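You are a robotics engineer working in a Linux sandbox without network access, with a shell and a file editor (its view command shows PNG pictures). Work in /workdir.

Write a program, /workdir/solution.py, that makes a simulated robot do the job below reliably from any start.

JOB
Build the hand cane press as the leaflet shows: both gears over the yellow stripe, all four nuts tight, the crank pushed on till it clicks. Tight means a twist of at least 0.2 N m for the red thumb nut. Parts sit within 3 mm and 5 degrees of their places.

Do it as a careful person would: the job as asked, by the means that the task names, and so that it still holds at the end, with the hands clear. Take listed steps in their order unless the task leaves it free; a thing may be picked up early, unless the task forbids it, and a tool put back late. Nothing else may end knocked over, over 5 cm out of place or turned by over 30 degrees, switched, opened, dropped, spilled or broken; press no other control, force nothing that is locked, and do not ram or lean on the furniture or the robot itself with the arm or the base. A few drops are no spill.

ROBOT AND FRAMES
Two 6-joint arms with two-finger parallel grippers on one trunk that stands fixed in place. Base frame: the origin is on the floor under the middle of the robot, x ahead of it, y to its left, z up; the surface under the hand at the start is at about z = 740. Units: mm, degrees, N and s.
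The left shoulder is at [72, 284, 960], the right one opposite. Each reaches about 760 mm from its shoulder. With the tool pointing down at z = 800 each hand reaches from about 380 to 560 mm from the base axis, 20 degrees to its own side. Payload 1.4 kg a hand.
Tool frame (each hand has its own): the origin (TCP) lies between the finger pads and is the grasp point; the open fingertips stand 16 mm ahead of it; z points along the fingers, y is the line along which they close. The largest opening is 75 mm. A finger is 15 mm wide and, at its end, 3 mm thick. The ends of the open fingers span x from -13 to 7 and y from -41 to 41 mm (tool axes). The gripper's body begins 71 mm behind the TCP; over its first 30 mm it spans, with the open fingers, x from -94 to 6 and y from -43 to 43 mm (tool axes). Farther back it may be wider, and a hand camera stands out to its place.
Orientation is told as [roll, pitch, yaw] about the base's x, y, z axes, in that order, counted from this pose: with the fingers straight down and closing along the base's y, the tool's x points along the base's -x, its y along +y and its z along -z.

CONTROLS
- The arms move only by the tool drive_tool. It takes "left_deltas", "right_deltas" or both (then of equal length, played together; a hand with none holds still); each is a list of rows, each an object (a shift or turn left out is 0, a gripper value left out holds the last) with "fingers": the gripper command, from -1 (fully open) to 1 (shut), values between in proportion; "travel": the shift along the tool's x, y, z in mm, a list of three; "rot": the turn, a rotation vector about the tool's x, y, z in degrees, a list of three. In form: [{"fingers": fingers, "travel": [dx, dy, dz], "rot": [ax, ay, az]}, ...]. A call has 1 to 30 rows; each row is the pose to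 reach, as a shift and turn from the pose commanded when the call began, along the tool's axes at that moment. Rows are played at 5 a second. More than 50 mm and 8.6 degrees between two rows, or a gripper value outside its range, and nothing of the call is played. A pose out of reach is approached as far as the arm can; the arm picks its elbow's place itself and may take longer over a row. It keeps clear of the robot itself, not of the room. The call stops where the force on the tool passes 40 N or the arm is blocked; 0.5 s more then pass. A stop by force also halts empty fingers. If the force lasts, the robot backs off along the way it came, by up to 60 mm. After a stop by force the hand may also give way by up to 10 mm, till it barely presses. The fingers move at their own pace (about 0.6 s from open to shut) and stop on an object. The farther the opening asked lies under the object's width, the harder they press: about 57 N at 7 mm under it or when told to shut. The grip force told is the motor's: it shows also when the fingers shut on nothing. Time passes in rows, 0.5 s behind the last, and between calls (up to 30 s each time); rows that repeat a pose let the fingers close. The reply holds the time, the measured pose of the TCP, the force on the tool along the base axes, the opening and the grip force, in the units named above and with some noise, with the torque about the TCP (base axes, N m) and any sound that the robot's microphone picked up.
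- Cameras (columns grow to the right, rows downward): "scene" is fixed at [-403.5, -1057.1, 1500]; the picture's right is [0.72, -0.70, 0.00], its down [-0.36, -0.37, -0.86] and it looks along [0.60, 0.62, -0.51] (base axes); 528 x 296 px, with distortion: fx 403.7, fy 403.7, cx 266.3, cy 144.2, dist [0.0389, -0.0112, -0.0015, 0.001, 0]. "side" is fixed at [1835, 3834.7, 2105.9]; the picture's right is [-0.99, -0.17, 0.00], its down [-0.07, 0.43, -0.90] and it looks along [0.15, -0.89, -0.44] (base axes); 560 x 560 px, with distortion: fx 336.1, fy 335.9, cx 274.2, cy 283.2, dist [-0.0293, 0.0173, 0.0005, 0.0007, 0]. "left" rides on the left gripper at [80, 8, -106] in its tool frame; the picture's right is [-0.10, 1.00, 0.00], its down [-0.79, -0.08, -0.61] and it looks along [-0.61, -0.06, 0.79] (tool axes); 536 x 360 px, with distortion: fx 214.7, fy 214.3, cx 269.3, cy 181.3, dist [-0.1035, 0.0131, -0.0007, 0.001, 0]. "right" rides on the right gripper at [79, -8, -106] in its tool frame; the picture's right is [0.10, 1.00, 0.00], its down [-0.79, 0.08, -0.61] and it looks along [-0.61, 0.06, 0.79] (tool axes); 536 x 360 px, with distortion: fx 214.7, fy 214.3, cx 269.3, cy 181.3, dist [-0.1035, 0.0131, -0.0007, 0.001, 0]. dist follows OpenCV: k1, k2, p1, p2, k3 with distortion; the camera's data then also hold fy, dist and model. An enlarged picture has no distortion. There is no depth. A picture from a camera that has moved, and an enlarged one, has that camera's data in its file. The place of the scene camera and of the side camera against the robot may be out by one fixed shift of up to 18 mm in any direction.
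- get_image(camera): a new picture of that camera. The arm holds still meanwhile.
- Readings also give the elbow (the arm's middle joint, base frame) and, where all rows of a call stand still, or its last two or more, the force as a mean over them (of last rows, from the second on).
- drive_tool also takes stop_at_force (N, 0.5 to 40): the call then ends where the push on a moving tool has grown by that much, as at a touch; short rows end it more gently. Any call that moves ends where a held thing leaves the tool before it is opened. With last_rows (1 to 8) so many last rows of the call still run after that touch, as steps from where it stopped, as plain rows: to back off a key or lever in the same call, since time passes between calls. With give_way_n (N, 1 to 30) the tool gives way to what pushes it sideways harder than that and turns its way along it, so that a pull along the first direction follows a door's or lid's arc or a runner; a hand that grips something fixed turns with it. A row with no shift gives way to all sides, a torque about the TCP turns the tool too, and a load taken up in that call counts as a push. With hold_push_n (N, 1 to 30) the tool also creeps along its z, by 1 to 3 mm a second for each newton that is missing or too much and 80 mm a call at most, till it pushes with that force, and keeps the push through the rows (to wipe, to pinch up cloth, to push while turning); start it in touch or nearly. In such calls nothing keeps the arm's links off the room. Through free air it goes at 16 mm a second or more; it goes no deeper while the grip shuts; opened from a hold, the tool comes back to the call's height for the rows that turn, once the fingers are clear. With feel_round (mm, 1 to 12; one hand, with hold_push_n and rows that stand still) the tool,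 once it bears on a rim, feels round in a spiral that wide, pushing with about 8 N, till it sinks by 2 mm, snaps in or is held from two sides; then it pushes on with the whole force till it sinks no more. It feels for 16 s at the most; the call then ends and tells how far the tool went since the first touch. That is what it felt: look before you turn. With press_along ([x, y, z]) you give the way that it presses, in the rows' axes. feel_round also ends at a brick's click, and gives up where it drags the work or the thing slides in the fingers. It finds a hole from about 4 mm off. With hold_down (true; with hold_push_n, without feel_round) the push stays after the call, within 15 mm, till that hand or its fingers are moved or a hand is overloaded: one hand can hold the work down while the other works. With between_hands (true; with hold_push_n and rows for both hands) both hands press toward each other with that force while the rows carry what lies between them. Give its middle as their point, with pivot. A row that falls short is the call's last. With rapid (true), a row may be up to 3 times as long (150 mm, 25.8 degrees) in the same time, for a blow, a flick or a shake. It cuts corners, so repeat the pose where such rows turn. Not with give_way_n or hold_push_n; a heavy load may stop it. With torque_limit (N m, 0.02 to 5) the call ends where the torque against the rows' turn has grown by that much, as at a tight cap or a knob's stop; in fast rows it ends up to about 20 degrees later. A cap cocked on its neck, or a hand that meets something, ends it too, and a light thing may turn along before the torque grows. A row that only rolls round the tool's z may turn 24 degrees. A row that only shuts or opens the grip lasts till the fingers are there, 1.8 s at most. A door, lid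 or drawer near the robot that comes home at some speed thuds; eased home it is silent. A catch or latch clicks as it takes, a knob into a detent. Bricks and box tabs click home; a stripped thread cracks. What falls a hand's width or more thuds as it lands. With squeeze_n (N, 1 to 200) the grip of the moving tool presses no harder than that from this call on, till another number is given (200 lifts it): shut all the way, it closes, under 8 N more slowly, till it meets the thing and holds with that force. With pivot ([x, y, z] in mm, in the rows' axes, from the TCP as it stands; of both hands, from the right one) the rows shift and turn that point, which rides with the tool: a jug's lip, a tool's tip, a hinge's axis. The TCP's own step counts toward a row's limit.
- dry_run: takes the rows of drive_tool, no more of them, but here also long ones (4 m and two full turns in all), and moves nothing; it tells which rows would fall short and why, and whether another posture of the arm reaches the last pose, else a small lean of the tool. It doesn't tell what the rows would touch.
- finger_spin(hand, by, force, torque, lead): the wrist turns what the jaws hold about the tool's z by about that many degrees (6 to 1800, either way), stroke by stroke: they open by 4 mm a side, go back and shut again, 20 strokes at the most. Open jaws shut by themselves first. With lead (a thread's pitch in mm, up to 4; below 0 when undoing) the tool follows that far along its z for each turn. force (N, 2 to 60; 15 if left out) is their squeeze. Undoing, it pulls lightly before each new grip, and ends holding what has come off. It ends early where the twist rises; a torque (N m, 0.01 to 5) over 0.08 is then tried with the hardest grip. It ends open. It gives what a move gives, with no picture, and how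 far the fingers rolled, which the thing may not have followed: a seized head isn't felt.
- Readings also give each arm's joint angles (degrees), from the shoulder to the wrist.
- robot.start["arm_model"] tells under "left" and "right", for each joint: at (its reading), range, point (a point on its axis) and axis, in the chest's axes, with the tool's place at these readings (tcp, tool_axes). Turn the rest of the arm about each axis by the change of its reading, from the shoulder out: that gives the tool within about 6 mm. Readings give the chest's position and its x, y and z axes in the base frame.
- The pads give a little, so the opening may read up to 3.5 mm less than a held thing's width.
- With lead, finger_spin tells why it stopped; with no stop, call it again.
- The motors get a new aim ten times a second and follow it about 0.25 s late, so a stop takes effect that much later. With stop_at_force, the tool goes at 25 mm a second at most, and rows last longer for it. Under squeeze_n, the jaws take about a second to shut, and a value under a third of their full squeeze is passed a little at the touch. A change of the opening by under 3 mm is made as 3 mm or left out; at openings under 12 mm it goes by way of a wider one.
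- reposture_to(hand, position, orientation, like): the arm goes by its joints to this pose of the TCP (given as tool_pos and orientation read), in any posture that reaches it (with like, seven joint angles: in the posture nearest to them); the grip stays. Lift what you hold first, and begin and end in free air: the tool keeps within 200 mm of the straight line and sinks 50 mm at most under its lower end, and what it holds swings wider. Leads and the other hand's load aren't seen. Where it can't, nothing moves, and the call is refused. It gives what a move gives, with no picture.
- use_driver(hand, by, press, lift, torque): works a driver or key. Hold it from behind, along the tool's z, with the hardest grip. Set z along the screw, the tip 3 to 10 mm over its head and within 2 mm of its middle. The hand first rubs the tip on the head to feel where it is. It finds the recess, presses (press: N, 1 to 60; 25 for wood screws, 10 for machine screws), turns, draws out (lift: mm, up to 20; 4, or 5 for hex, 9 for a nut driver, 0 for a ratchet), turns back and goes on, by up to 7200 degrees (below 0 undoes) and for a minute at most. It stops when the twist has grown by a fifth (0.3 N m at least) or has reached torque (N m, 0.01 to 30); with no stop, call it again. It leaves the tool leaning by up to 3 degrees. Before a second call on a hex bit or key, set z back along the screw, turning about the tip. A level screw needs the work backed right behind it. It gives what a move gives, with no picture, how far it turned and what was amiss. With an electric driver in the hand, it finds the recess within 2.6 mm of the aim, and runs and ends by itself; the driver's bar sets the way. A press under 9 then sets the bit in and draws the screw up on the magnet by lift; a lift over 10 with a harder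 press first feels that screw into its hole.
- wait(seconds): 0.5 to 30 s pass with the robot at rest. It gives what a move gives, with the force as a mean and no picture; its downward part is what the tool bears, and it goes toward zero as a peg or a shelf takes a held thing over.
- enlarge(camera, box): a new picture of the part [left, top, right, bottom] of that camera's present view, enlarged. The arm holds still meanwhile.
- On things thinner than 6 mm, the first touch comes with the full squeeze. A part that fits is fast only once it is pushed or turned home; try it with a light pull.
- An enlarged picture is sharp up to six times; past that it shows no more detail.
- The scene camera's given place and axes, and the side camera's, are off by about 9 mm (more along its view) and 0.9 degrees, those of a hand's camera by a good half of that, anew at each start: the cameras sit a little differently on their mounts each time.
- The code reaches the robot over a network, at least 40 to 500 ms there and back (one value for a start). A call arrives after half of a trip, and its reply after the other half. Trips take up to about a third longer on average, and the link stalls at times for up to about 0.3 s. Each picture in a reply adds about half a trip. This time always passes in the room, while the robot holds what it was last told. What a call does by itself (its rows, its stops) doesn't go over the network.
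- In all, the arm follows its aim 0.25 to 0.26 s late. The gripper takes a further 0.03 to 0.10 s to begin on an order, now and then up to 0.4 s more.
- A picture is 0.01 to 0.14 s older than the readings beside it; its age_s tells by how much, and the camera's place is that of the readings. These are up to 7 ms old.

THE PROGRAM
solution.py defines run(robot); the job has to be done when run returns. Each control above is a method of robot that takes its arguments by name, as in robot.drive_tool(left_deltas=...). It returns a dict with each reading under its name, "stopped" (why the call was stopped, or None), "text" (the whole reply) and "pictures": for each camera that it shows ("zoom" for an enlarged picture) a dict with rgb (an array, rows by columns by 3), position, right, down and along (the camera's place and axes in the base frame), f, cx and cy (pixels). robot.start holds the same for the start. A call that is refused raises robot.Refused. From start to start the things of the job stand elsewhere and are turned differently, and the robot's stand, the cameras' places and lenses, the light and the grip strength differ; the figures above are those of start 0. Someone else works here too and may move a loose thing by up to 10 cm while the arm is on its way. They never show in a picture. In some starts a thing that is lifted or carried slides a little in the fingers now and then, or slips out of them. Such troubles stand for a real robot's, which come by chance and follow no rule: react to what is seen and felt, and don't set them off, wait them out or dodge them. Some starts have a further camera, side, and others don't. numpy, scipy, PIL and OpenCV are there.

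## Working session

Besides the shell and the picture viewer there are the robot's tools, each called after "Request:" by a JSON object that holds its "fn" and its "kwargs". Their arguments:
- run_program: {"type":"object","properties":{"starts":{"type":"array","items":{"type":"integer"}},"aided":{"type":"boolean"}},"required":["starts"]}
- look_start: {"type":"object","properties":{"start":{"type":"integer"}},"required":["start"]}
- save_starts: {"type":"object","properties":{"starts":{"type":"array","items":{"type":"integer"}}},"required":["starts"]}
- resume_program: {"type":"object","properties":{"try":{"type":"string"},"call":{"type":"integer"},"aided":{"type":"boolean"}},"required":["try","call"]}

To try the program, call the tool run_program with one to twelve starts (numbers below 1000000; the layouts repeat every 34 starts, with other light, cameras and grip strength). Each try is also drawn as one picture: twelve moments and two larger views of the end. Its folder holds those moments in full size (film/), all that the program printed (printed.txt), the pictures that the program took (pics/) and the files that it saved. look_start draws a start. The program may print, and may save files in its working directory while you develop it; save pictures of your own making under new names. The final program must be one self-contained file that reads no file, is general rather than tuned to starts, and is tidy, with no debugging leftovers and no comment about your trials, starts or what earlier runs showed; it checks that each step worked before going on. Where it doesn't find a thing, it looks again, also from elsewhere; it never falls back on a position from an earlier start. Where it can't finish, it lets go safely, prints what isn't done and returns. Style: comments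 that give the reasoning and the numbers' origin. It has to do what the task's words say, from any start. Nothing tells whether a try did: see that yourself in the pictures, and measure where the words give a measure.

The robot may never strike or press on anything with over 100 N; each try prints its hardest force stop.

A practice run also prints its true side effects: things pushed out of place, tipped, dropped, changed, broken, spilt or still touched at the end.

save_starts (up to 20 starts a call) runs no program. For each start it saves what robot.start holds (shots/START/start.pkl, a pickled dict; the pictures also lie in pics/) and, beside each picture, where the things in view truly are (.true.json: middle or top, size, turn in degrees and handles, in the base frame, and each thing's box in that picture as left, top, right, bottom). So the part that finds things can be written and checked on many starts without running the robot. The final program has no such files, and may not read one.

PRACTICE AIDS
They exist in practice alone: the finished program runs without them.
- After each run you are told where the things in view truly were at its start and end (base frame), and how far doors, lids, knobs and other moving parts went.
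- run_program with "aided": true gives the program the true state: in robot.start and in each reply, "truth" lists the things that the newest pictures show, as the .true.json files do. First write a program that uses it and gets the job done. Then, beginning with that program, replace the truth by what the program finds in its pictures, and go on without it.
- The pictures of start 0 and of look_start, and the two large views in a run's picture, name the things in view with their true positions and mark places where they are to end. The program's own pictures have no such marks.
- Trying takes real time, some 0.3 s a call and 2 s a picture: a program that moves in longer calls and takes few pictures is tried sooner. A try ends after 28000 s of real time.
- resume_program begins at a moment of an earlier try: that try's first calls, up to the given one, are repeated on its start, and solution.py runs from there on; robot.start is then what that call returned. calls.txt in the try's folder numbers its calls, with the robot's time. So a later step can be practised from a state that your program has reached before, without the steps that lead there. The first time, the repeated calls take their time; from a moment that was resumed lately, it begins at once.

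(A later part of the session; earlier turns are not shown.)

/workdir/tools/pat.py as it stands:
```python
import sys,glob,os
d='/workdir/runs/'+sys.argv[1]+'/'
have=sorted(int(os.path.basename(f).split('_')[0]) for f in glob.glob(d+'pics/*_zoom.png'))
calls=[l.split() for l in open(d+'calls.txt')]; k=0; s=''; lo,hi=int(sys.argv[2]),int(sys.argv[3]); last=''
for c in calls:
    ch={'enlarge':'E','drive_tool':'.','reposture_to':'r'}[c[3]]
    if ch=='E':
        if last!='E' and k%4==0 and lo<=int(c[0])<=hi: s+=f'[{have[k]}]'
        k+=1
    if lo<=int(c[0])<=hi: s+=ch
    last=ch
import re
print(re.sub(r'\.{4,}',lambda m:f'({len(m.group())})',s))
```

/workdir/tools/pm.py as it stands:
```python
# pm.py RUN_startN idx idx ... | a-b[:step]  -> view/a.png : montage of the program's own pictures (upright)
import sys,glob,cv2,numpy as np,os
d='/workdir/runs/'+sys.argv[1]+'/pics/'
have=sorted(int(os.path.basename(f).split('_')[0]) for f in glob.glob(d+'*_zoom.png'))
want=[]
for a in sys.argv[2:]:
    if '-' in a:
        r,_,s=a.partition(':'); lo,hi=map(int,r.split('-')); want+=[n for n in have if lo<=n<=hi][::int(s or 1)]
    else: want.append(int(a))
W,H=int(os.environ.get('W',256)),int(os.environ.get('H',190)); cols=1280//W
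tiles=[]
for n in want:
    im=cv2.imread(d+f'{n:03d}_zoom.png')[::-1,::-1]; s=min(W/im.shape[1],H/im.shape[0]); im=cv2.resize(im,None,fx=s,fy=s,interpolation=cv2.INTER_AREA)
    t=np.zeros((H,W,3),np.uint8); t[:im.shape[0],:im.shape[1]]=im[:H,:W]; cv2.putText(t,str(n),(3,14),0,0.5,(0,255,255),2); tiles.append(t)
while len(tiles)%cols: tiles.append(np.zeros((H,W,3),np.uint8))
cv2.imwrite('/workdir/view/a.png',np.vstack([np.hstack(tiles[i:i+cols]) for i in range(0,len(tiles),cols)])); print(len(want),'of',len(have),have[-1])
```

```bash
cd /workdir && cat src/90_bench.py
```

```text
# ----------------------------------------------------------------------------
# Getting about, and getting to know the bench
# ----------------------------------------------------------------------------
class Unfinished(Exception):
    """A step could not be done."""


def folded(side, yaw):
    """A posture with the hand drawn in, high above the table; yaw counts outward."""
    return np.array([yaw * side, -8, 92, 78, 0, 0.0])


def seek_frame(picture, point):
    """The best (pose, score) for the press frame, turned any way, along the line of sight to a point."""
    poses = np.array([pose(picture.eye + k * (point - picture.eye) - 50 * UP, rot('z', a))
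                      for a in range(-180, 180, 6) for k in np.geomspace(0.75, 1.33, 9)])
    fits = [fit(picture, FRAME, T, springs(30, 6), (24, 16, 10, 6), 'green', most=200)
            for T in guesses(picture, FRAME, 'green', poses, 0.5, 10, 0.04)]
    T = max(fits, key=lambda found: found[1])[0]
    return max([fit(picture, FRAME, T @ twin, springs(30, 6), (10, 6, 4), 'green')[:2] for twin in HALF_TURN],
               key=lambda found: found[1])


class Bench:
    """Both hands, and what they have seen."""
    FRAME_MET = 0.55      # share of the frame's edges that a true fit meets

    def __init__(self, robot):
        self.robot, self.hands = robot, {side: Hand(robot, name) for name, side in SIDES.items()}
        self.hands[1].mate, self.hands[-1].mate = self.hands[-1], self.hands[1]
        self.world = World(self.hands)
        self.stands, self.sightings = [], []      # where the frame has stood; (hand, readings, stand, frame in the camera)

    # -- getting about -------------------------------------------------------
    def travel(self, hand, q, opening=None):
        """To posture q, over the lowest arch that is clear; the other hand gets out of the way first."""
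        other = hand.mate
        if np.abs(other.q - folded(other.side, 20)).max() > 6:
            self.arch(other, folded(other.side, 20))
        return self.arch(hand, q, opening) or self.arch(hand, q, opening)

    def arch(self, hand, q, opening=None):
        start, world, best = hand.q, self.world, (-np.inf, None)
        level = max(wrist_point(start)[1], wrist_point(q)[1])
        load = None if hand.part is None else apply(hand.held, hand.part.kind.shape.skin[::4])
        for height in [-np.inf, level] + [h for h in (130, 180, 230, 280, 330, 380) if h > level + 20]:
            corners = [start, raised(start, height), raised((start + q) / 2, height), raised(q, height), q]
            legs = [np.linspace(a, b, int(np.abs(b - a).max() / 2) + 2)[1:] for a, b in zip(corners, corners[1:])
                    if np.abs(b - a).max() > 0.1] or [q[None]]
            path = np.vstack(legs)
            tools = forward(hand.side, path)
            if world.ground is None:      # with the wrist 200 mm above the shoulder, the hand clears the press
                clear, spare = np.full(len(path), np.inf), min(height - 200, 0)
            else:
                # The arm trails its aim and cuts corners, so away from the ends it needs more room.
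                way = np.cumsum(norm(np.diff(np.vstack([hand.tool[:3, 3], tools[:, :3, 3]]), axis=0)))
                clear = world.clearance(hand.side, tools, max(hand.opening, opening or 0), world.solids(hand.part), load, 16)
                spare = (clear - np.minimum(0.25 * np.minimum(way, way[-1] - way) - 3, 22)).min()
            if spare > best[0] + 1:
                # Close to anything it goes by short rows, some 70 mm a second, so that a touch is a light one.
                rows = np.convolve(clear < 14, np.ones(3))[1:-1] > 0
                rows[np.cumsum([len(leg) for leg in legs]) - 1] = True
                best = (spare, [start, *path[rows]])
            if spare >= 0:
                break
        hand.bias *= 0.5      # it holds for one posture only
        return hand.play(best[1][1:-1] + [q + DEADBAND * np.sign(q - best[1][-2])], opening)

    def viewpoint(self, hand, point, distance, heading, dip, roll=0, off=16):
        """The posture nearest to looking at a point from so far along this heading and dip, or None.

        The point then shows off degrees from the tool's z, where the fingers don't hide it.
        """
        a, e, d = [v.ravel() for v in np.meshgrid(np.arange(-100, 101, 10), np.arange(15, 86, 5),
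                                                  distance * np.array([0.8, 1, 1.2, 1.45, 1.75]))]
        aim = rot('z', a) @ rot('y', e)
        tools = np.tile(np.eye(4), (len(a), 1, 1))
        tools[:, :3, :3] = aim @ rot('x', roll) @ rot('y', off - 90) @ TOOL_DOWN
        tools[:, :3, 3] = point - d[:, None] * aim[..., 0] - tools[:, :3, :3] @ hand.mount[:3, 3]
        q = joints(hand.side, tools)
        ends = np.array([(0, 45, 16), (0, -45, 16), *box((0, -94), (-65, 65), [-58]), (95, 0, -106), (-44, 0, -200)])
        ends = ends @ tools[:, :3, :3].transpose(0, 2, 1) + tools[:, None, :3, 3]
        local, bench = apply(inv(self.world.press), ends), apply(inv(self.stands[0]), ends)
        over_press = (np.abs(local[..., 0]) < 170) & (np.abs(local[..., 1]) < 150)
        # High over the loose parts and higher over the press; short of the leaflet, the trunk and the other arm.
        free = ((ends[..., 2] > TABLE_Z + np.where(over_press, 235, 140)) & (bench[..., 1] < 40) & (ends[..., 0] > 185)).all(1)
        free &= (hand.slack(tools) > 8) & (tools[:, 1, 3] * hand.side > -120)
        cost = np.where(free, ((a - heading) / 25) ** 2 + ((e - dip) / 10) ** 2 + (np.log(d / distance) / 0.15) ** 2, np.inf)
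        return q[cost.argmin()] if free.any() else None

    # -- the frame as a gauge for the arms -------------------------------------
    def sight_frame(self, hand, picture, T, score):
        """Notes a sighting; then fits the arms' joint offsets and the frame's stands to all sightings."""
        if score < self.FRAME_MET:
            return False
        if not self.stands:
            self.stands.append(T)
        self.sightings.append((hand.side, hand.read_q, len(self.stands) - 1, inv(picture.camera) @ T))

        def unpack(p):
            return {1: p[:6], -1: p[6:12]}, [pose((x, y, TABLE_Z), rot('z', a)) for x, y, a in p[12:].reshape(-1, 3)]

        def misfit(p):
            offsets, stands = unpack(p)
            # A sighting is good to about 1.5 mm and 0.3 degrees; the offsets are some 2 degrees.
            return np.concatenate([gap(stands[k], forward(side, q + offsets[side] + sag(q)) @ self.hands[side].mount @ C)
                                   / np.repeat((1.5, 0.3), 3) for side, q, k, C in self.sightings] + [p[:12] / 2])

        start = np.concatenate([self.hands[1].offsets, self.hands[-1].offsets] +
                               [(*S[:2, 3], np.degrees(np.arctan2(S[1, 0], S[0, 0]))) for S in self.stands])
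        offsets, self.stands = unpack(least_squares(misfit, start, loss='soft_l1', f_scale=2).x)
        for side, offset in offsets.items():
            self.hands[side].offsets = offset
        self.world.press = self.stands[-1]
        return True

    def fit_frame(self, picture, T, mm, reaches):
        """The frame's pose in a picture, expected within so many mm of T; the share of its edges that were met; those edges."""
        screens = [(p.kind.shape, T @ p.pose, 1.0) for p in self.world.parts if p.fitted]
        return fit(picture, FRAME, T, springs(mm, mm / 5), reaches, 'green', screens, most=700)

    def view_frame(self, hand, turned, dip, roll):
        """Sights the frame from the front, turned by so many degrees toward the hand's own side."""
        press = self.world.press
        middle, front = apply(press, 70 * UP), np.degrees(np.arctan2(press[1, 1], press[0, 1]))
        q = self.viewpoint(hand, middle, 300, front - turned * hand.side, dip, roll, 22)
        if q is None or not self.travel(hand, q, WIDEST):
            return False
        picture = hand.look(apply(press, FRAME.probes), 25)
        T = guesses(picture, FRAME, 'green', press[None], 0.4, 1, 0.04)[0]
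        T, score, _ = self.fit_frame(picture, self.fit_frame(picture, T, 30, (24, 16, 10))[0], 30, (6, 4))
        return self.sight_frame(hand, picture, T, score) or self.sight_frame(hand, picture, *seek_frame(picture, middle))

    def get_bearings(self):
        hands = list(self.hands.values())
        for hand in hands:
            hand.resync()
        drive_both(hands, [[folded(hand.side, -15)] for hand in hands], (WIDEST, WIDEST))
        for hand in hands:
            if not hand.find_mount():      # once more, before another background
                self.travel(hand, folded(hand.side, 10))
                hand.find_mount()
        for yaw, hand in itertools.product((-15, -40, 10), hands):
            if self.stands:
                break
            self.travel(hand, folded(hand.side, yaw))
            picture = hand.look()
            stats, middles = cv2.connectedComponentsWithStats((picture.colour('green') > 0.5).astype(np.uint8))[2:]
            points = picture.on_level(middles[1:], TABLE_Z + 50)
            areas = stats[1:, 4] * (norm(points[:, :2]) < 950) * (points[:, 0] > 150)      # within the arms' reach
            for k in np.argsort(-areas)[:2]:
                if areas[k] > 100 and not self.stands:
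                    close = hand.look(points[k], 160)
                    self.sight_frame(hand, close, *seek_frame(close, points[k]))
        if not self.stands:
            raise Unfinished('the press frame was not found')
        for hand in hands[::-1]:
            # Views that differ in every joint, so that each offset shows.
            seen = [self.view_frame(hand, *view) for view in ((0, 30, 0), (20, 50, 60), (35, 55, -60), (70, 35, 0), (20, 65, 0))]
            if not any(seen):
                raise Unfinished(f'the {hand.name} camera could not make out the press frame')

    # -- the loose parts -------------------------------------------------------
    def overview(self, hand, point, turned=0, distance=310, margin=160):
        """A picture of the table round a point, or None if the hand can't get a view of it."""
        toward = point - shoulder(hand.side)
        q = self.viewpoint(hand, point, distance, np.degrees(np.arctan2(toward[1], toward[0])) + turned, 65, 0, 14)
        return hand.look(point, margin) if q is not None and self.travel(hand, q, WIDEST) else None

    def balance(self, hand, picture):
        """Sets a camera's gains by the table top in front of the frame."""
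        points = apply(self.stands[0], box(range(-60, 61, 10), range(-200, -94, 10), [0]))
        points = points[picture.shows(points)]
        if len(points) > 20:
            shade = np.median(sample(picture.rgb, picture.project(points)[0][None])[0], axis=0)
            # A saturated channel tells nothing; green is the last to get there but blue.
            hand.gains[:] = TABLE_RGB / shade if shade.max() < 240 else TABLE_RGB[1] / shade[1]

    def tour(self, again=False):
        """Pictures of the whole table; the second time from nearer, from another side, and out to its rims."""
        spots = (((50, -200), (190, -240), (350, -240), (450, -90), (350, 10), (280, -110), (190, -20)) if again else
                 ((50, -170), (200, -160), (360, -160), (360, 10), (200, 10)))      # from the frame's first stand
        pictures = []
        for side, (x, y) in itertools.product(self.hands, spots):
            point = apply(self.stands[0], (-side * x, y, BOARD))
            hand = self.hands[side if x < 100 or side * point[1] > -60 else -side]      # the table may stand askew
            picture = self.overview(hand, point, 25 * hand.side, 260) if again else self.overview(hand, point)
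            if picture is not None:
                pictures.append(picture)
                if x < 100 and len(self.stands) == 1:
                    self.balance(hand, picture)
        return pictures

    def note_parts(self, pictures):
        """Adds to the world the missing parts that the pictures show."""
        world = self.world
        known = [Part(p.kind, world.press @ p.pose if p.fitted else p.pose) for p in world.parts]
        found = find_parts(pictures, world.ground, world.press, known)
        for part in found:
            part.pose = shift(z=-world.hovering(part.kind, part.pose)) @ part.pose
            if part.kind in ROLLERS:
                world.fixtures.append((CRADLES, part.pose))
        world.parts += found
        return found

    def survey(self):
        pictures = self.tour()
        self.world.ground = Ground(pictures, self.stands[0])
        self.note_parts(pictures)
        if len(self.world.parts) < sum(SOUGHT.values()):
            self.note_parts(self.tour(again=True))
```

```bash
cd /workdir && python3 tools/pat.py 035_start83 0 300; python3 tools/pat.py 035_start88 330 500; ls runs/035_start83 runs/035_start83/film; head -3 runs/035_start83/calls.txt; ls runs/035_start83/pics | head -20
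```

```text
rr.[4]EE..EEE..EE..EE..E.E.E.[32]E.E..E.E.[43]E.E.E.E.[53]E.E.E.E..[64]E.E.E.E.[73]E..EE(5)E.[88]E(6)E..E(24)E.[131]E..E.E..EE(4)E.E(6)E(4)[162]E.E(6)E(4)E.[180]E(6)E(4)E.E(6)[203]E(5)E.E(6)E(4)[224]E.E(6)E(5)E.[243]E(6)E(4)E.E(6)[265]E(4)E.E(6)E(7)[289]E.E(7)
(5)E.EE.[379]EE(9)EE(7)[400]EE.EE.[407]EE(6)E.EE.EE(14)EE.EE.EE(4)E.EE.[455]EE(14)EE.[474]EE.E.E.[482]E.E.E..E.[491]E.E.E.E..[500]E.E.E.E.[508]E.E.E..E.[518]E.E.E.E.[526]E.E..
runs/035_start83:
calls.txt
film
film.png
pics
printed.txt
solution.py

runs/035_start83/film:
00_0s.png
01_19s.png
02_46s.png
03_65s.png
04_101s.png
05_119s.png
06_149s.png
07_181s.png
08_215s.png
09_253s.png
10_314s.png
11_352s.png
1 0.8 s reposture_to
2 1.6 s reposture_to
3 3.5 s drive_tool
000_left.json
000_left.png
000_right.json
000_right.png
000_scene.json
000_scene.png
000_side.json
000_side.png
004_zoom.json
004_zoom.png
005_zoom.json
005_zoom.png
009_zoom.json
009_zoom.png
010_zoom.json
010_zoom.png
011_zoom.json
011_zoom.png
015_zoom.json
015_zoom.png
```

View /workdir/runs/035_start83/film.png

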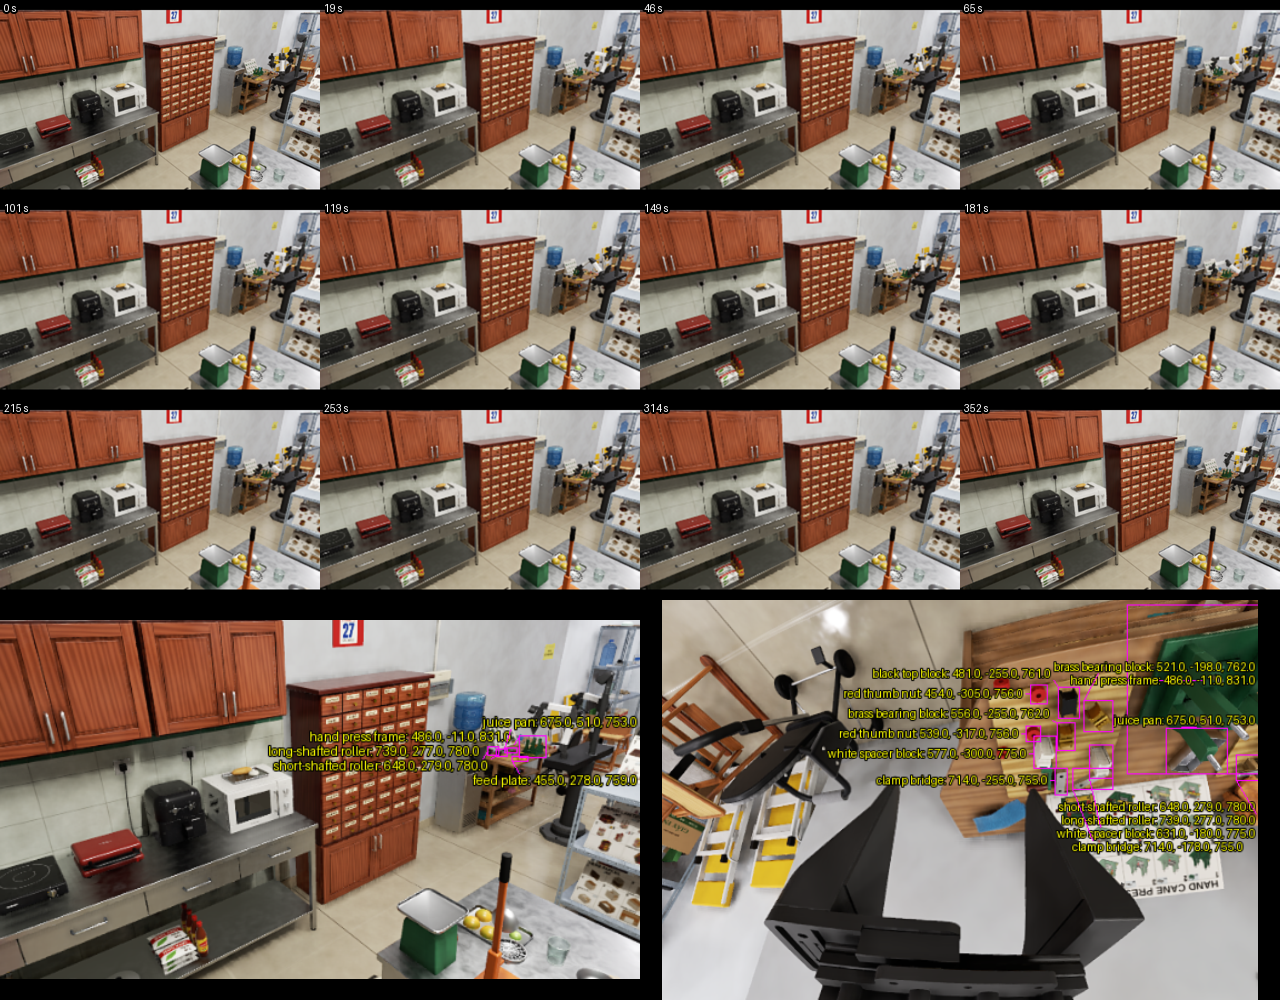

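View /workdir/runs/035_start88/film.png

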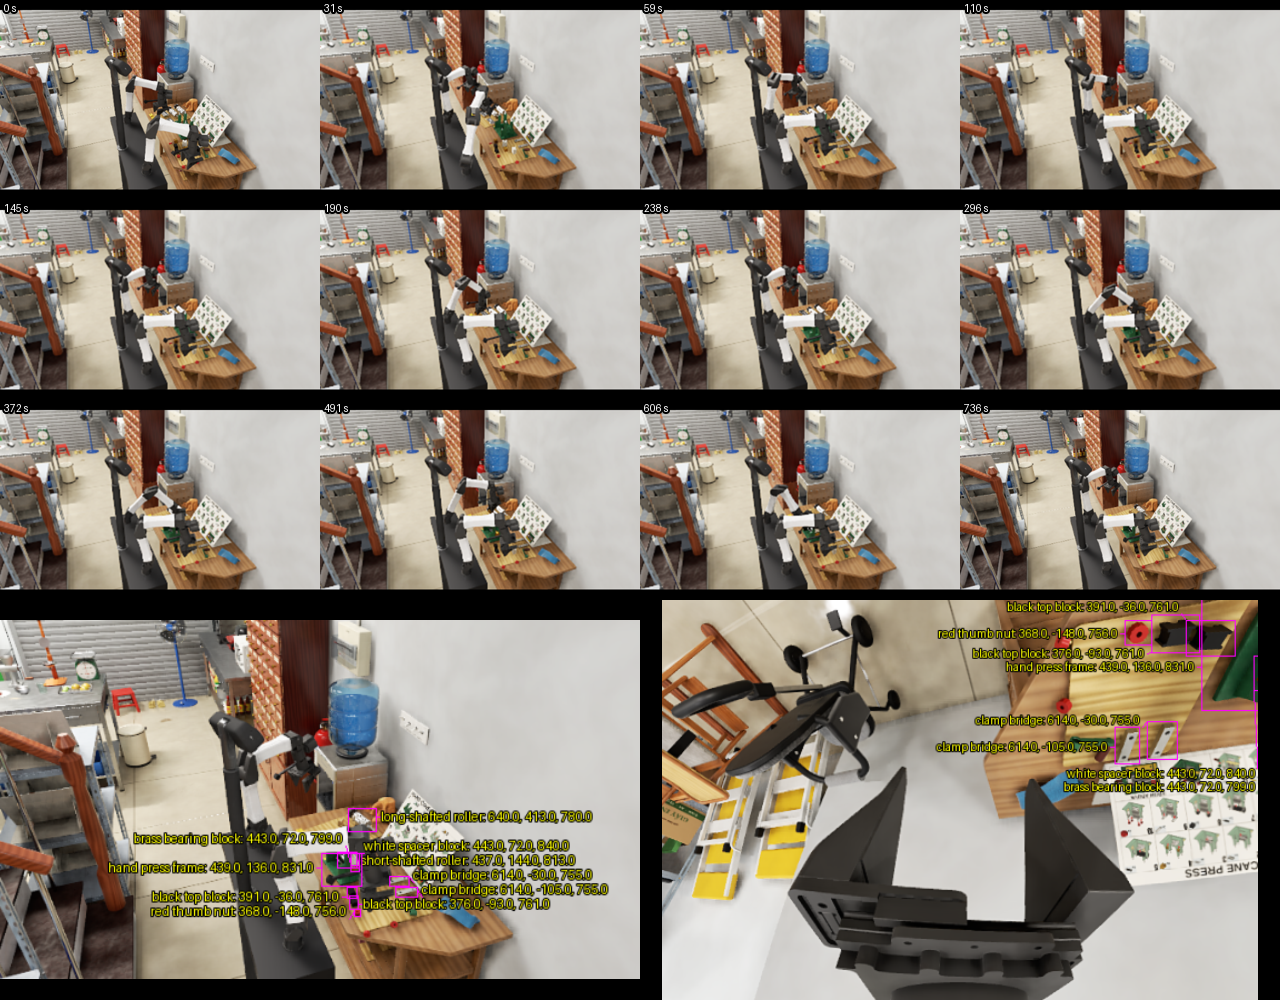

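```bash
cd /workdir && python3 tools/pm.py 035_start83 131-300 && cp view/a.png view/b.png && python3 tools/pm.py 035_start88 474-530
```

```text
34 of 70 291
26 of 162 528
```

View /workdir/view/b.png

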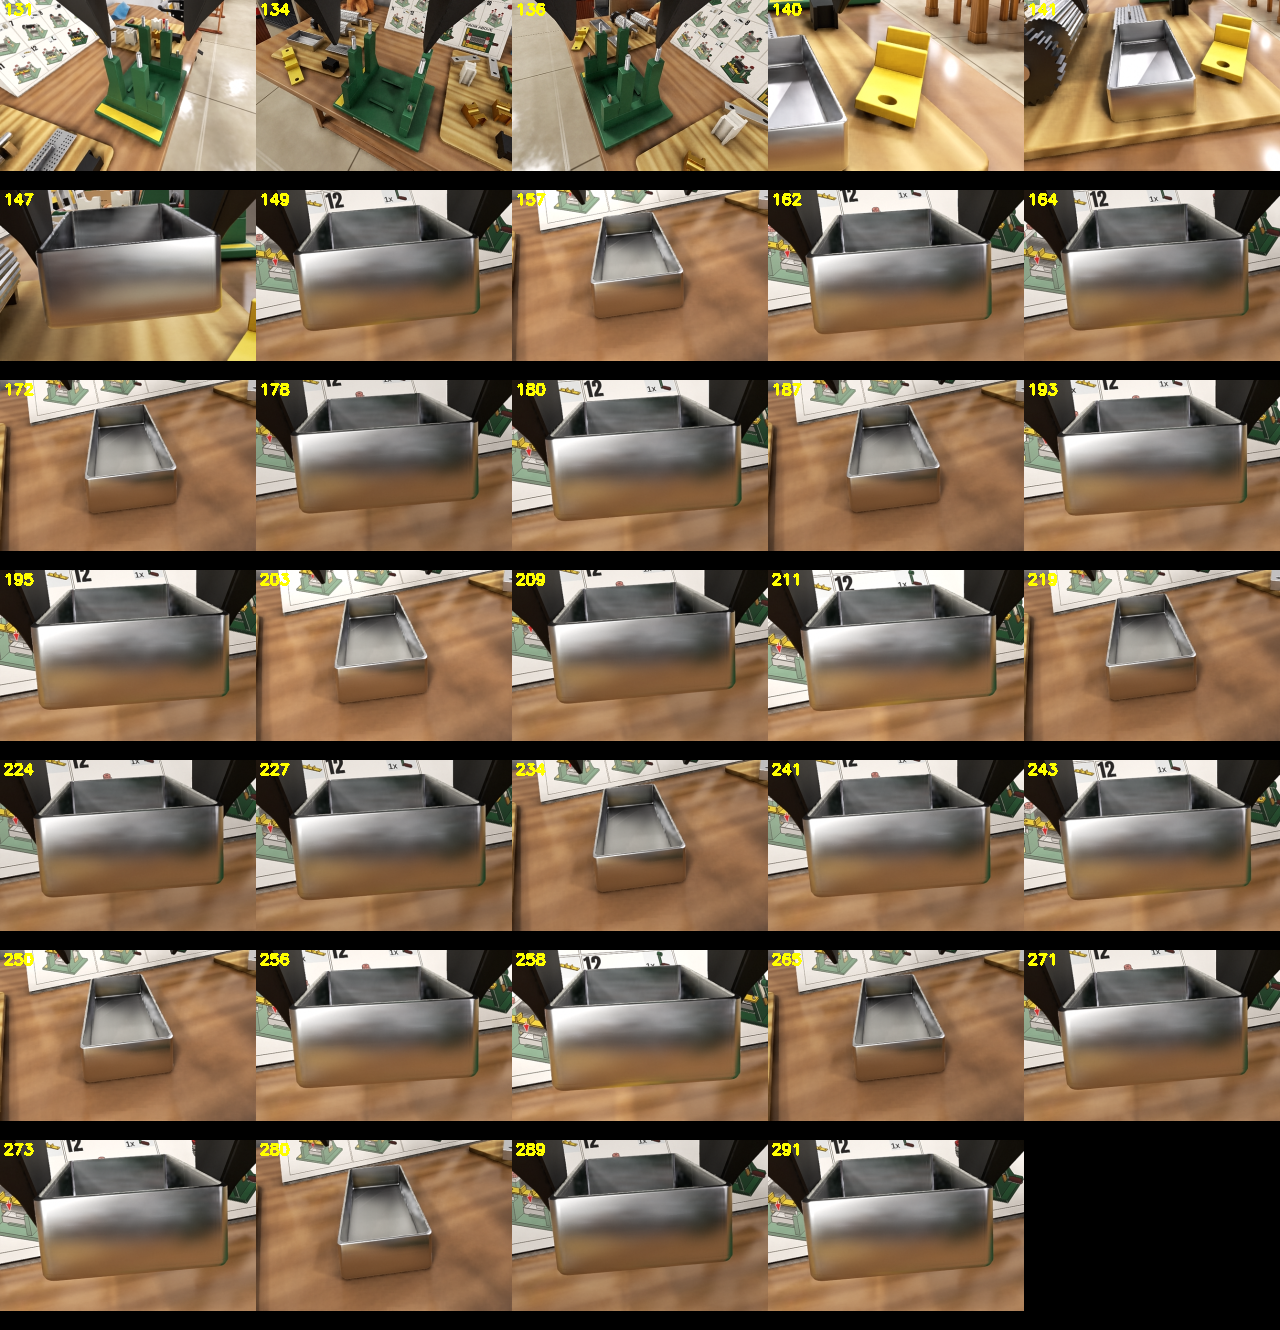

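View /workdir/view/a.png

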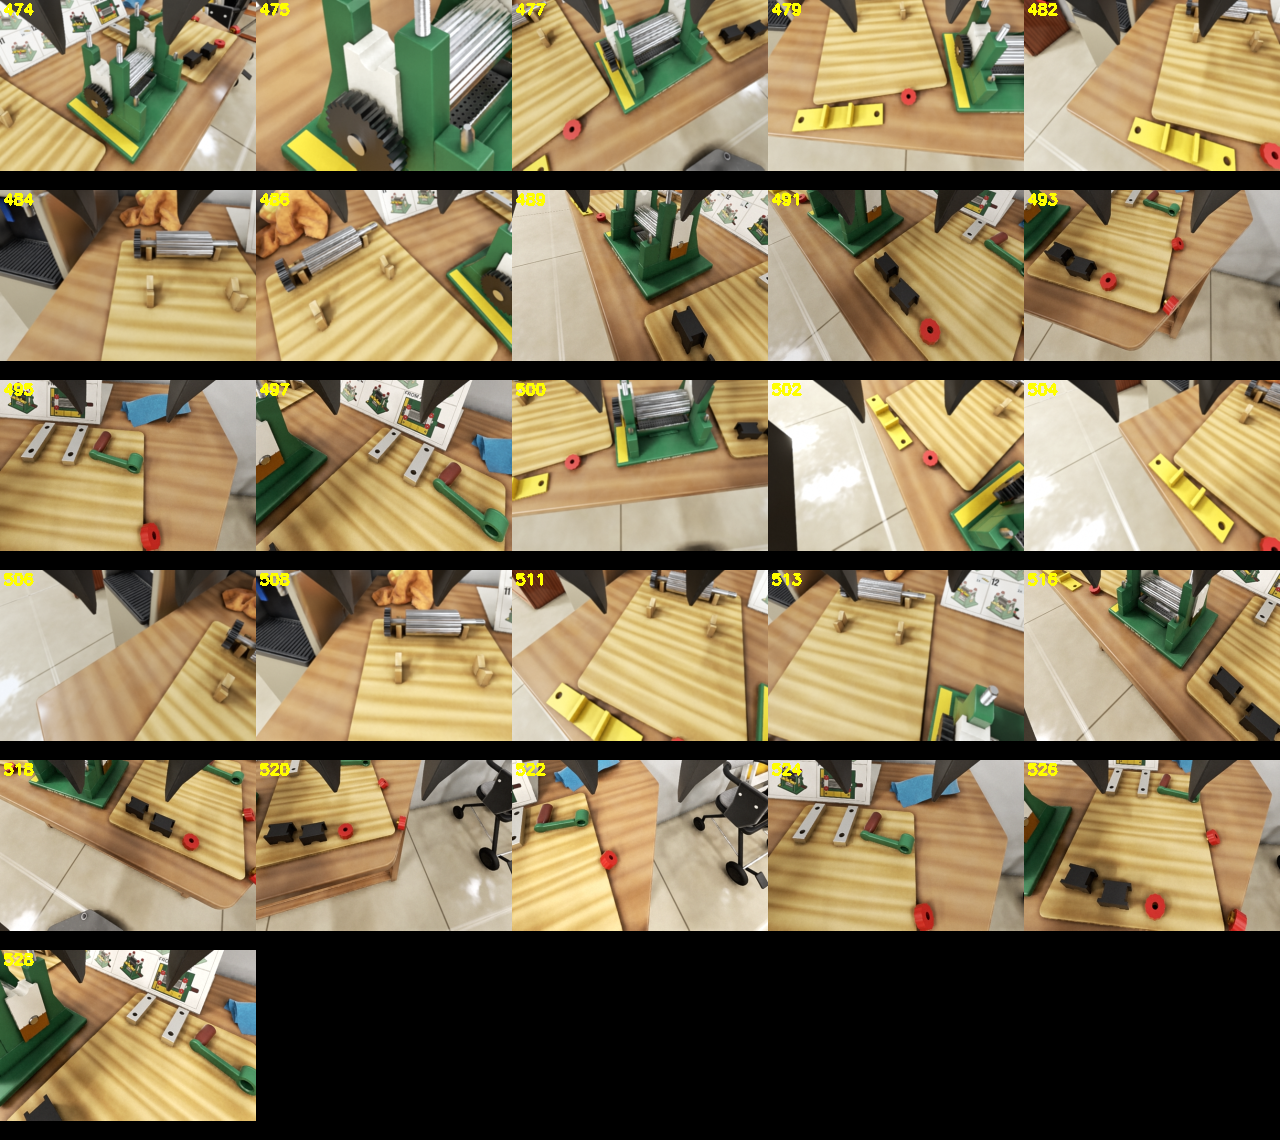

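```bash
cd /workdir && cat src/85_plan.py
```

```text
# ----------------------------------------------------------------------------
# Planning: which hand takes a part how, and where it is put down on the way
# ----------------------------------------------------------------------------
HOVER = 60.0      # above a grip, the fingertips then clear the tallest loose part
CRADLES = Shape(mirrored([box((56, 68), (-18, 18), (-32, 0))], 'x'), pitch=10)
# Turns of the tool about the middle of the pads that lower one finger, with or without drawing back by 3 mm.
SKEWS = [shift(z=7 - back) @ turn('x', a) @ shift(z=-7) for a in (12, -12, 24, -24) for back in (0, 3)]


def strain(room):
    """The cost of a posture with so many degrees left to the joints' limits."""
    return np.where(room > 4, (np.maximum(14 - room, 0) / 5) ** 2, np.inf)


def tightness(clearance):
    return np.where(clearance > 0, 4 * (1 - clearance / AMPLE) ** 2, np.inf)


def lifted(tools, mm):
    """Tool poses raised by so many mm, in the plane of the pads so that they slide off what they held."""
    out = np.array(tools)
    y = out[..., :3, 1]
    out[..., :3, 3] += mm * unit(UP - y[..., 2:] * y)
    return out


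class World:
    """What is known to lie where."""

    def __init__(self, hands):
        self.hands, self.press, self.ground, self.parts, self.fixtures = hands, None, None, [], []
        self.missed = []      # (side, tool pose) of the grips that came to nothing

    def solids(self, *without, press=None):
        press = self.press if press is None else press
        return ([(FRAME, press)] + self.fixtures +
                [(p.kind.shape, press @ p.pose if p.fitted else p.pose) for p in self.parts if p not in without])

    def screens(self, part, press=None):
        """What may hide a part from a camera."""
        return [(shape, T, 1.0) for shape, T in self.solids(part, press=press) if shape is not CRADLES]

    def hovering(self, kind, T):
        """How far a part at pose T would be above its rest on the table, a board or cradles."""
        if np.all(np.abs(apply(inv(self.press) @ T, kind.shape.middle)[:2]) < FRAME.probes[-1, :2]):
            return 0.0      # it lies in the press, at whatever height it shows
        corners = apply(T, kind.shape.corners)
        return (corners[:, 2] - self.ground.height(corners)).min() - CRADLE * (kind in ROLLERS)

    def clearance(self, side, tools, openings, solids, load=None, spare=0.0):
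        """Of the hand and forearm at each tool pose, and of the points (tool axes) of what it holds.

        It is reckoned up to AMPLE + spare.
        """
        q = joints(side, tools)
        reach, height = wrist_point(q)
        wrist = shoulder(side) + rot('z', q[:, 0])[..., 0] * (reach[:, None] + 20) + UP * height[:, None]
        knuckle = tools[:, :3, 3] - HAND * tools[:, :3, 2] - TCP_OFF_AXIS * tools[:, :3, 0]
        points, margins = [hand_points(tools, openings), np.stack([wrist, knuckle], 1)], [HAND_SAMPLES[:, 3], [48, 48]]
        if load is not None:
            points.append(load @ tools[:, :3, :3].transpose(0, 2, 1) + tools[:, None, :3, 3])
            margins.append(np.full(len(load), 3))
        points, margins = np.concatenate(points, 1).astype(np.float32), np.concatenate(margins)
        out = room(points, margins + spare, solids) + spare
        rows, columns = np.nonzero(points[..., 2] - margins < TABLE_Z + BOARD + AMPLE + spare)
        low = points[rows, columns]
        # A fingertip that brushes the table does no harm, so less room is wanted there.
        np.minimum.at(out, rows, 3 * (low[:, 2] - margins[columns] - self.ground.height(low)))
        # The robot's trunk ends about 175 mm ahead of its axis and 925 mm up.
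        out = np.minimum(out, (np.maximum(points[..., 0] - 175, points[..., 2] - 925) - margins).min(1))
        # The leaflet leans back by about a third of its height.
        some = points[:, ::7]
        return np.minimum(out, (25 + 0.35 * (some[..., 2] - TABLE_Z) - self.ground.beyond(some)).min(1))

    def reach_costs(self, side, tools, level=TABLE_Z):
        """The cost of each of these tool poses above a bare top at that level."""
        cost = np.full(tools.shape[:-2], np.inf)
        lowest = (tools[..., 2, :] @ HAND_CORNERS.T).min(-1)
        down = (tools[..., 2, 2] < -0.15) & (np.abs(tools[..., 2, 1]) < 0.9) & (lowest > level)
        tools, slack = tools[down], self.hands[side].slack
        cost[down] = strain(np.minimum(slack(tools), slack(lifted(tools, HOVER)))) + (1 + tools[:, 2, 2]) ** 2 * 4
        return cost

    def table_costs(self, side, widths, tools, solids, wanted=True):
        """As reach_costs for the wanted ones of some grips, with the solids and the table in the way."""
        cost = np.where(np.reshape(wanted, (-1, 1)), self.reach_costs(side, tools), np.inf)
        for mm in (0, 25, HOVER):
            i, j = np.nonzero(cost < np.inf)
            if len(i):
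                tight = tightness(self.clearance(side, lifted(tools[i, j], mm), np.minimum(widths[i] + 2 * PLAY, WIDEST), solids))
                cost[i, j] += tight if mm == 0 else 0.2 * tight
        for tool in [T for other, T in self.missed if other == side]:
            cost += 8 * ((norm(tools[..., :3, 3] - tool[:3, 3]) < 30) & ((tools[..., :3, :3] * tool[:3, :3]).sum((-1, -2)) > 2.7))
        return cost

    def pick_costs(self, side, part, later=None, without=None):
        """The cost of each grip on a part where it lies, the tool's poses for them, and the part's span between the fingers.

        later: what each grip will cost afterward. Unless a good one fits square, the fingers may
        also close askew; the part then rights itself between the pads.
        """
        kind, wanted = part.kind, True if later is None else later < np.inf
        tools = part.pose @ kind.grips
        options = [(self.table_costs(side, kind.widths, tools, self.solids(part, without), wanted), tools, kind.widths)]
        if later is None or (options[0][0].min(1) + later).min() > later.min() + 12:
            skewed = [(tools @ skew, kind.widths, norm(gap(np.eye(4), skew))) for skew in SKEWS]
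            for a in (15, -15, 30, -30, 45, -45)[:6 if kind in PLATES else 0 if kind in ROLLERS else 2]:
                swung = turn('z', a) @ tools
                swung[..., :3, 3] += (tools - swung)[..., :3, :] @ (0, 0, 7, 1)
                skewed.append((swung, (kind.widths + 15 * np.sin(np.radians(abs(a)))) / np.cos(np.radians(a)), abs(a)))
            wanted = wanted & (options[0][0].min(1) == np.inf)
            options += [(self.table_costs(side, spans, other, self.solids(without), wanted) + 6 + degrees / 3, other, spans)
                        for other, spans, degrees in skewed]
        costs, tools, spans = [np.array(column) for column in zip(*options)]
        k, (i, j) = costs.argmin(0), np.indices(costs.shape[1:])
        return costs[k, i, j], tools[k, i, j], spans[k, i]

    def place_costs(self, side, place, press, hand=None):
        """The cost of each grip for fitting a part, and how far above its place the hand has to let go.

        Given a hand that holds it already, only that grip is judged, and by 3 mm and degrees more kindly.
        """
        kind, solids = place.kind, [(FRAME, press)] + [(p.kind.shape, press @ p.pose) for p in self.parts if p.fitted]
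        grips, widths, grace = kind.grips, kind.widths, 0
        if hand:
            grips, widths, grace = inv(hand.held)[None, None], np.array([hand.width]), 3
        corners = [*place.way, place.pose]
        poses = corners[:1] + [T for a, b in zip(corners, corners[1:]) for T in line(a, b, 5 if place.drop > 10 else 15, 5)]
        cost = np.zeros(grips.shape[:2])
        drop, going = np.full(cost.shape, np.inf), np.ones(cost.shape, bool)
        if kind is CRANK:    # it is pushed on by its hub; the farther the wrist is off the shaft's line, the more it bends
            going = (norm(grips[..., 1:3, 3]) < 10 + 2 * grace) & (np.abs(grips[..., 0, 1]) < 0.5)
            cost = (norm((grips @ (-TCP_OFF_AXIS, 0, -HAND, 1))[..., 1:3]) / 60) ** 2 + angle(place.pose[:3, 2], UP) / 15
        for T in poses:
            i, j = np.nonzero(going)
            tools, offset = press @ T @ grips[i, j], T[:3, 3] - place.pose[:3, 3]
            here = strain(self.hands[side].slack(tools) + grace) + np.where(tools[:, 2, 2] < 0.1 + 0.05 * grace, 0, np.inf)
            ok = here < np.inf
            if ok.any():
                here[ok] += tightness(self.clearance(side, tools[ok], widths[i[ok]] + 7, solids) + 0.5 + grace)
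            ok = here < (np.where(norm(offset) < place.drop, 2 + cost[i, j], np.inf) if place.drop > 10 else np.inf)
            going[i, j] = ok
            cost[i[ok], j[ok]], drop[i[ok], j[ok]] = np.maximum(cost[i, j], here)[ok], norm(offset)
        if kind is NUT:      # the camera has to see its top from well above, and held upright it doesn't swivel
            sight_line = unit((grips @ self.hands[side].mount[:, 3])[..., :3])
            cost = cost + 8 * (1 + grips[..., 2, 2]) + (np.maximum(angle(sight_line, UP) - 45, 0) / 12) ** 2
        return np.where(drop <= place.drop + 0.1 + grace, cost + drop / 15, np.inf), drop

    def strokes(self, side, place, grip):
        """For every 5 degrees that a grip on a nut is turned clockwise, how much farther the hand can turn from there."""
        tools = self.press @ place.pose @ turn('z', -np.arange(0, 360, 5)) @ grip
        # The hand comes from above. Up there, with the arm nearly straight, the wrist can stay 15 degrees short of its aim.
        free = (self.hands[side].slack(tools) > 5) & (self.hands[side].slack(shift(z=35) @ tools) > 5.5)
        if free.any():
            free[free] = self.clearance(side, shift(z=3) @ tools[free], 42, self.solids(place.part)) > 0
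        # A step must also be a short one for the wrist, which can't pass from one end of its roll to the other.
        q = joints(side, tools)
        free &= np.roll(free, -1) & (np.abs(np.roll(q, -1, axis=0) - q).max(1) < 20)
        return 5 * np.cumprod([np.roll(free, -k) for k in range(46)], axis=0).sum(0)

    def resting_places(self, kind, solids):
        """Spots well inside the table's edge that are clear of the solids.

        Returns for each spot the poses in which a part could rest there, and their costs.
        """
        ground, shape, cells = self.ground, kind.shape, self.ground.cells.copy()
        cells[..., 2] = ground.height(cells)
        free = np.min([solid.distance(apply(inv(T), cells[::2, ::2] + z * UP)) for solid, T in solids for z in (5, 25)], axis=0)
        spots = cells[::5, ::5].reshape(-1, 3)
        spots = spots[(ground.within(ground.table, spots) > min(shape.radius, 45) + 15) & (ground.beyond(spots) < -shape.radius)]
        rests = kind.flat[::1 if len(kind.twins) > 4 else 3]
        outlines = (box(*np.linspace(shape.probes[0], shape.probes[-1], 4).T) - shape.middle) @ rests.transpose(0, 2, 1)
        covered = spots[:, None, None, :2] + outlines[..., :2]      # by each spot and way of resting
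        index = np.round((covered - cells[0, 0, :2]) @ ground.bench[:2, 1::-1] / (2 * ground.CELL)).astype(int)
        index = tuple(np.moveaxis(np.clip(index, 0, np.array(free.shape) - 1), -1, 0))
        clear, board = free[index].min(-1), ground.on_board(cells[::2, ::2])[index]
        cost = np.where(clear > 10, (np.maximum(60 - clear, 0) / 20) ** 2, np.inf)
        cost += (norm(spots[:, None, :2] - (400, 0)) / 250) ** 2      # rather where both hands reach well
        cost += 25 * ((board.min(-1) < 2) & (board.max(-1) > -8))      # on a board's edge it would lean
        cost += 3 * (1 - (rests[:, None] @ kind.twins[:, :3, :3])[..., 2, 2].max(-1))      # rather upright
        best = []
        for k in np.argsort(cost.min(1)):
            if len(best) < 24 and all(norm(spots[k] - spots[best]) > 44):
                best.append(k)
        poses = [[pose(spot - R @ shape.middle * (1, 1, 0) - UP * kind.lowest(R), R) for R in rests] for spot in spots[best]]
        return np.array(poses), cost[best]

    def stopover(self, part, starts, ends, keep_out=()):
        """Where to put a part down so that a hand can take it to its place from there.

        starts and ends: for each side, the costs of the grips for taking it now and for fitting it.
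        Returns (cost, side, pose, that side's grip costs there), or None.
        """
        kind, solids = part.kind, self.solids(part) + list(keep_out)
        poses, extra = self.resting_places(kind, solids)
        levels = poses[:, 0, 2, 3] + kind.lowest(poses[:, 0, :3, :3])
        reach = {side: np.vstack([self.reach_costs(side, some[:, None, None] @ kind.grips, level).min(-1)
                                  for some, level in zip(poses, levels)]) for side in starts}
        spots, poses, extra = np.indices(extra.shape)[0].ravel(), poses.reshape(-1, 4, 4), extra.ravel()
        first, last = [{side: cost.min(1) + kind.grip_costs for side, cost in costs.items()} for costs in (starts, ends)]

        def cheapest(costs, there):
            return np.min([(costs[side] + there[side]).min(-1) for side in there], axis=0)

        def total(there):
            return cheapest(first, there) + np.minimum(cheapest(last, there), 80)

        # A grip that won't do for fitting it may still do for carrying it on to a second stop.
        onward = extra + cheapest(last, reach)
        last = {side: np.minimum(last[side], 25 + kind.grip_costs + (reach[side] + onward[:, None]).min(0)) for side in reach}
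        bounds = extra + total(reach)
        best, tried = (np.inf,), np.zeros(spots[-1] + 1)
        for k in np.argsort(bounds):
            if bounds[k] >= best[0] - 3 or tried.sum() >= 30 and best[0] < np.inf:
                break
            if tried[spots[k]] < (4 if best[0] < np.inf else 10):
                tried[spots[k]] += 1
                wanted = {side: (first[side] < np.inf) | (last[side] + reach[side][k] < bounds[k] + 8) for side in starts}
                tools = poses[k] @ kind.grips
                there = {side: self.table_costs(side, kind.widths, tools, solids, wanted[side]) for side in starts}
                cost = extra[k] + total({side: there[side].min(1) for side in there})
                if cost < best[0]:
                    side = min(there, key=lambda side: (first[side] + there[side].min(1)).min())
                    best = (cost, side, poses[k], there[side])
        return best if best[0] < np.inf else None
```

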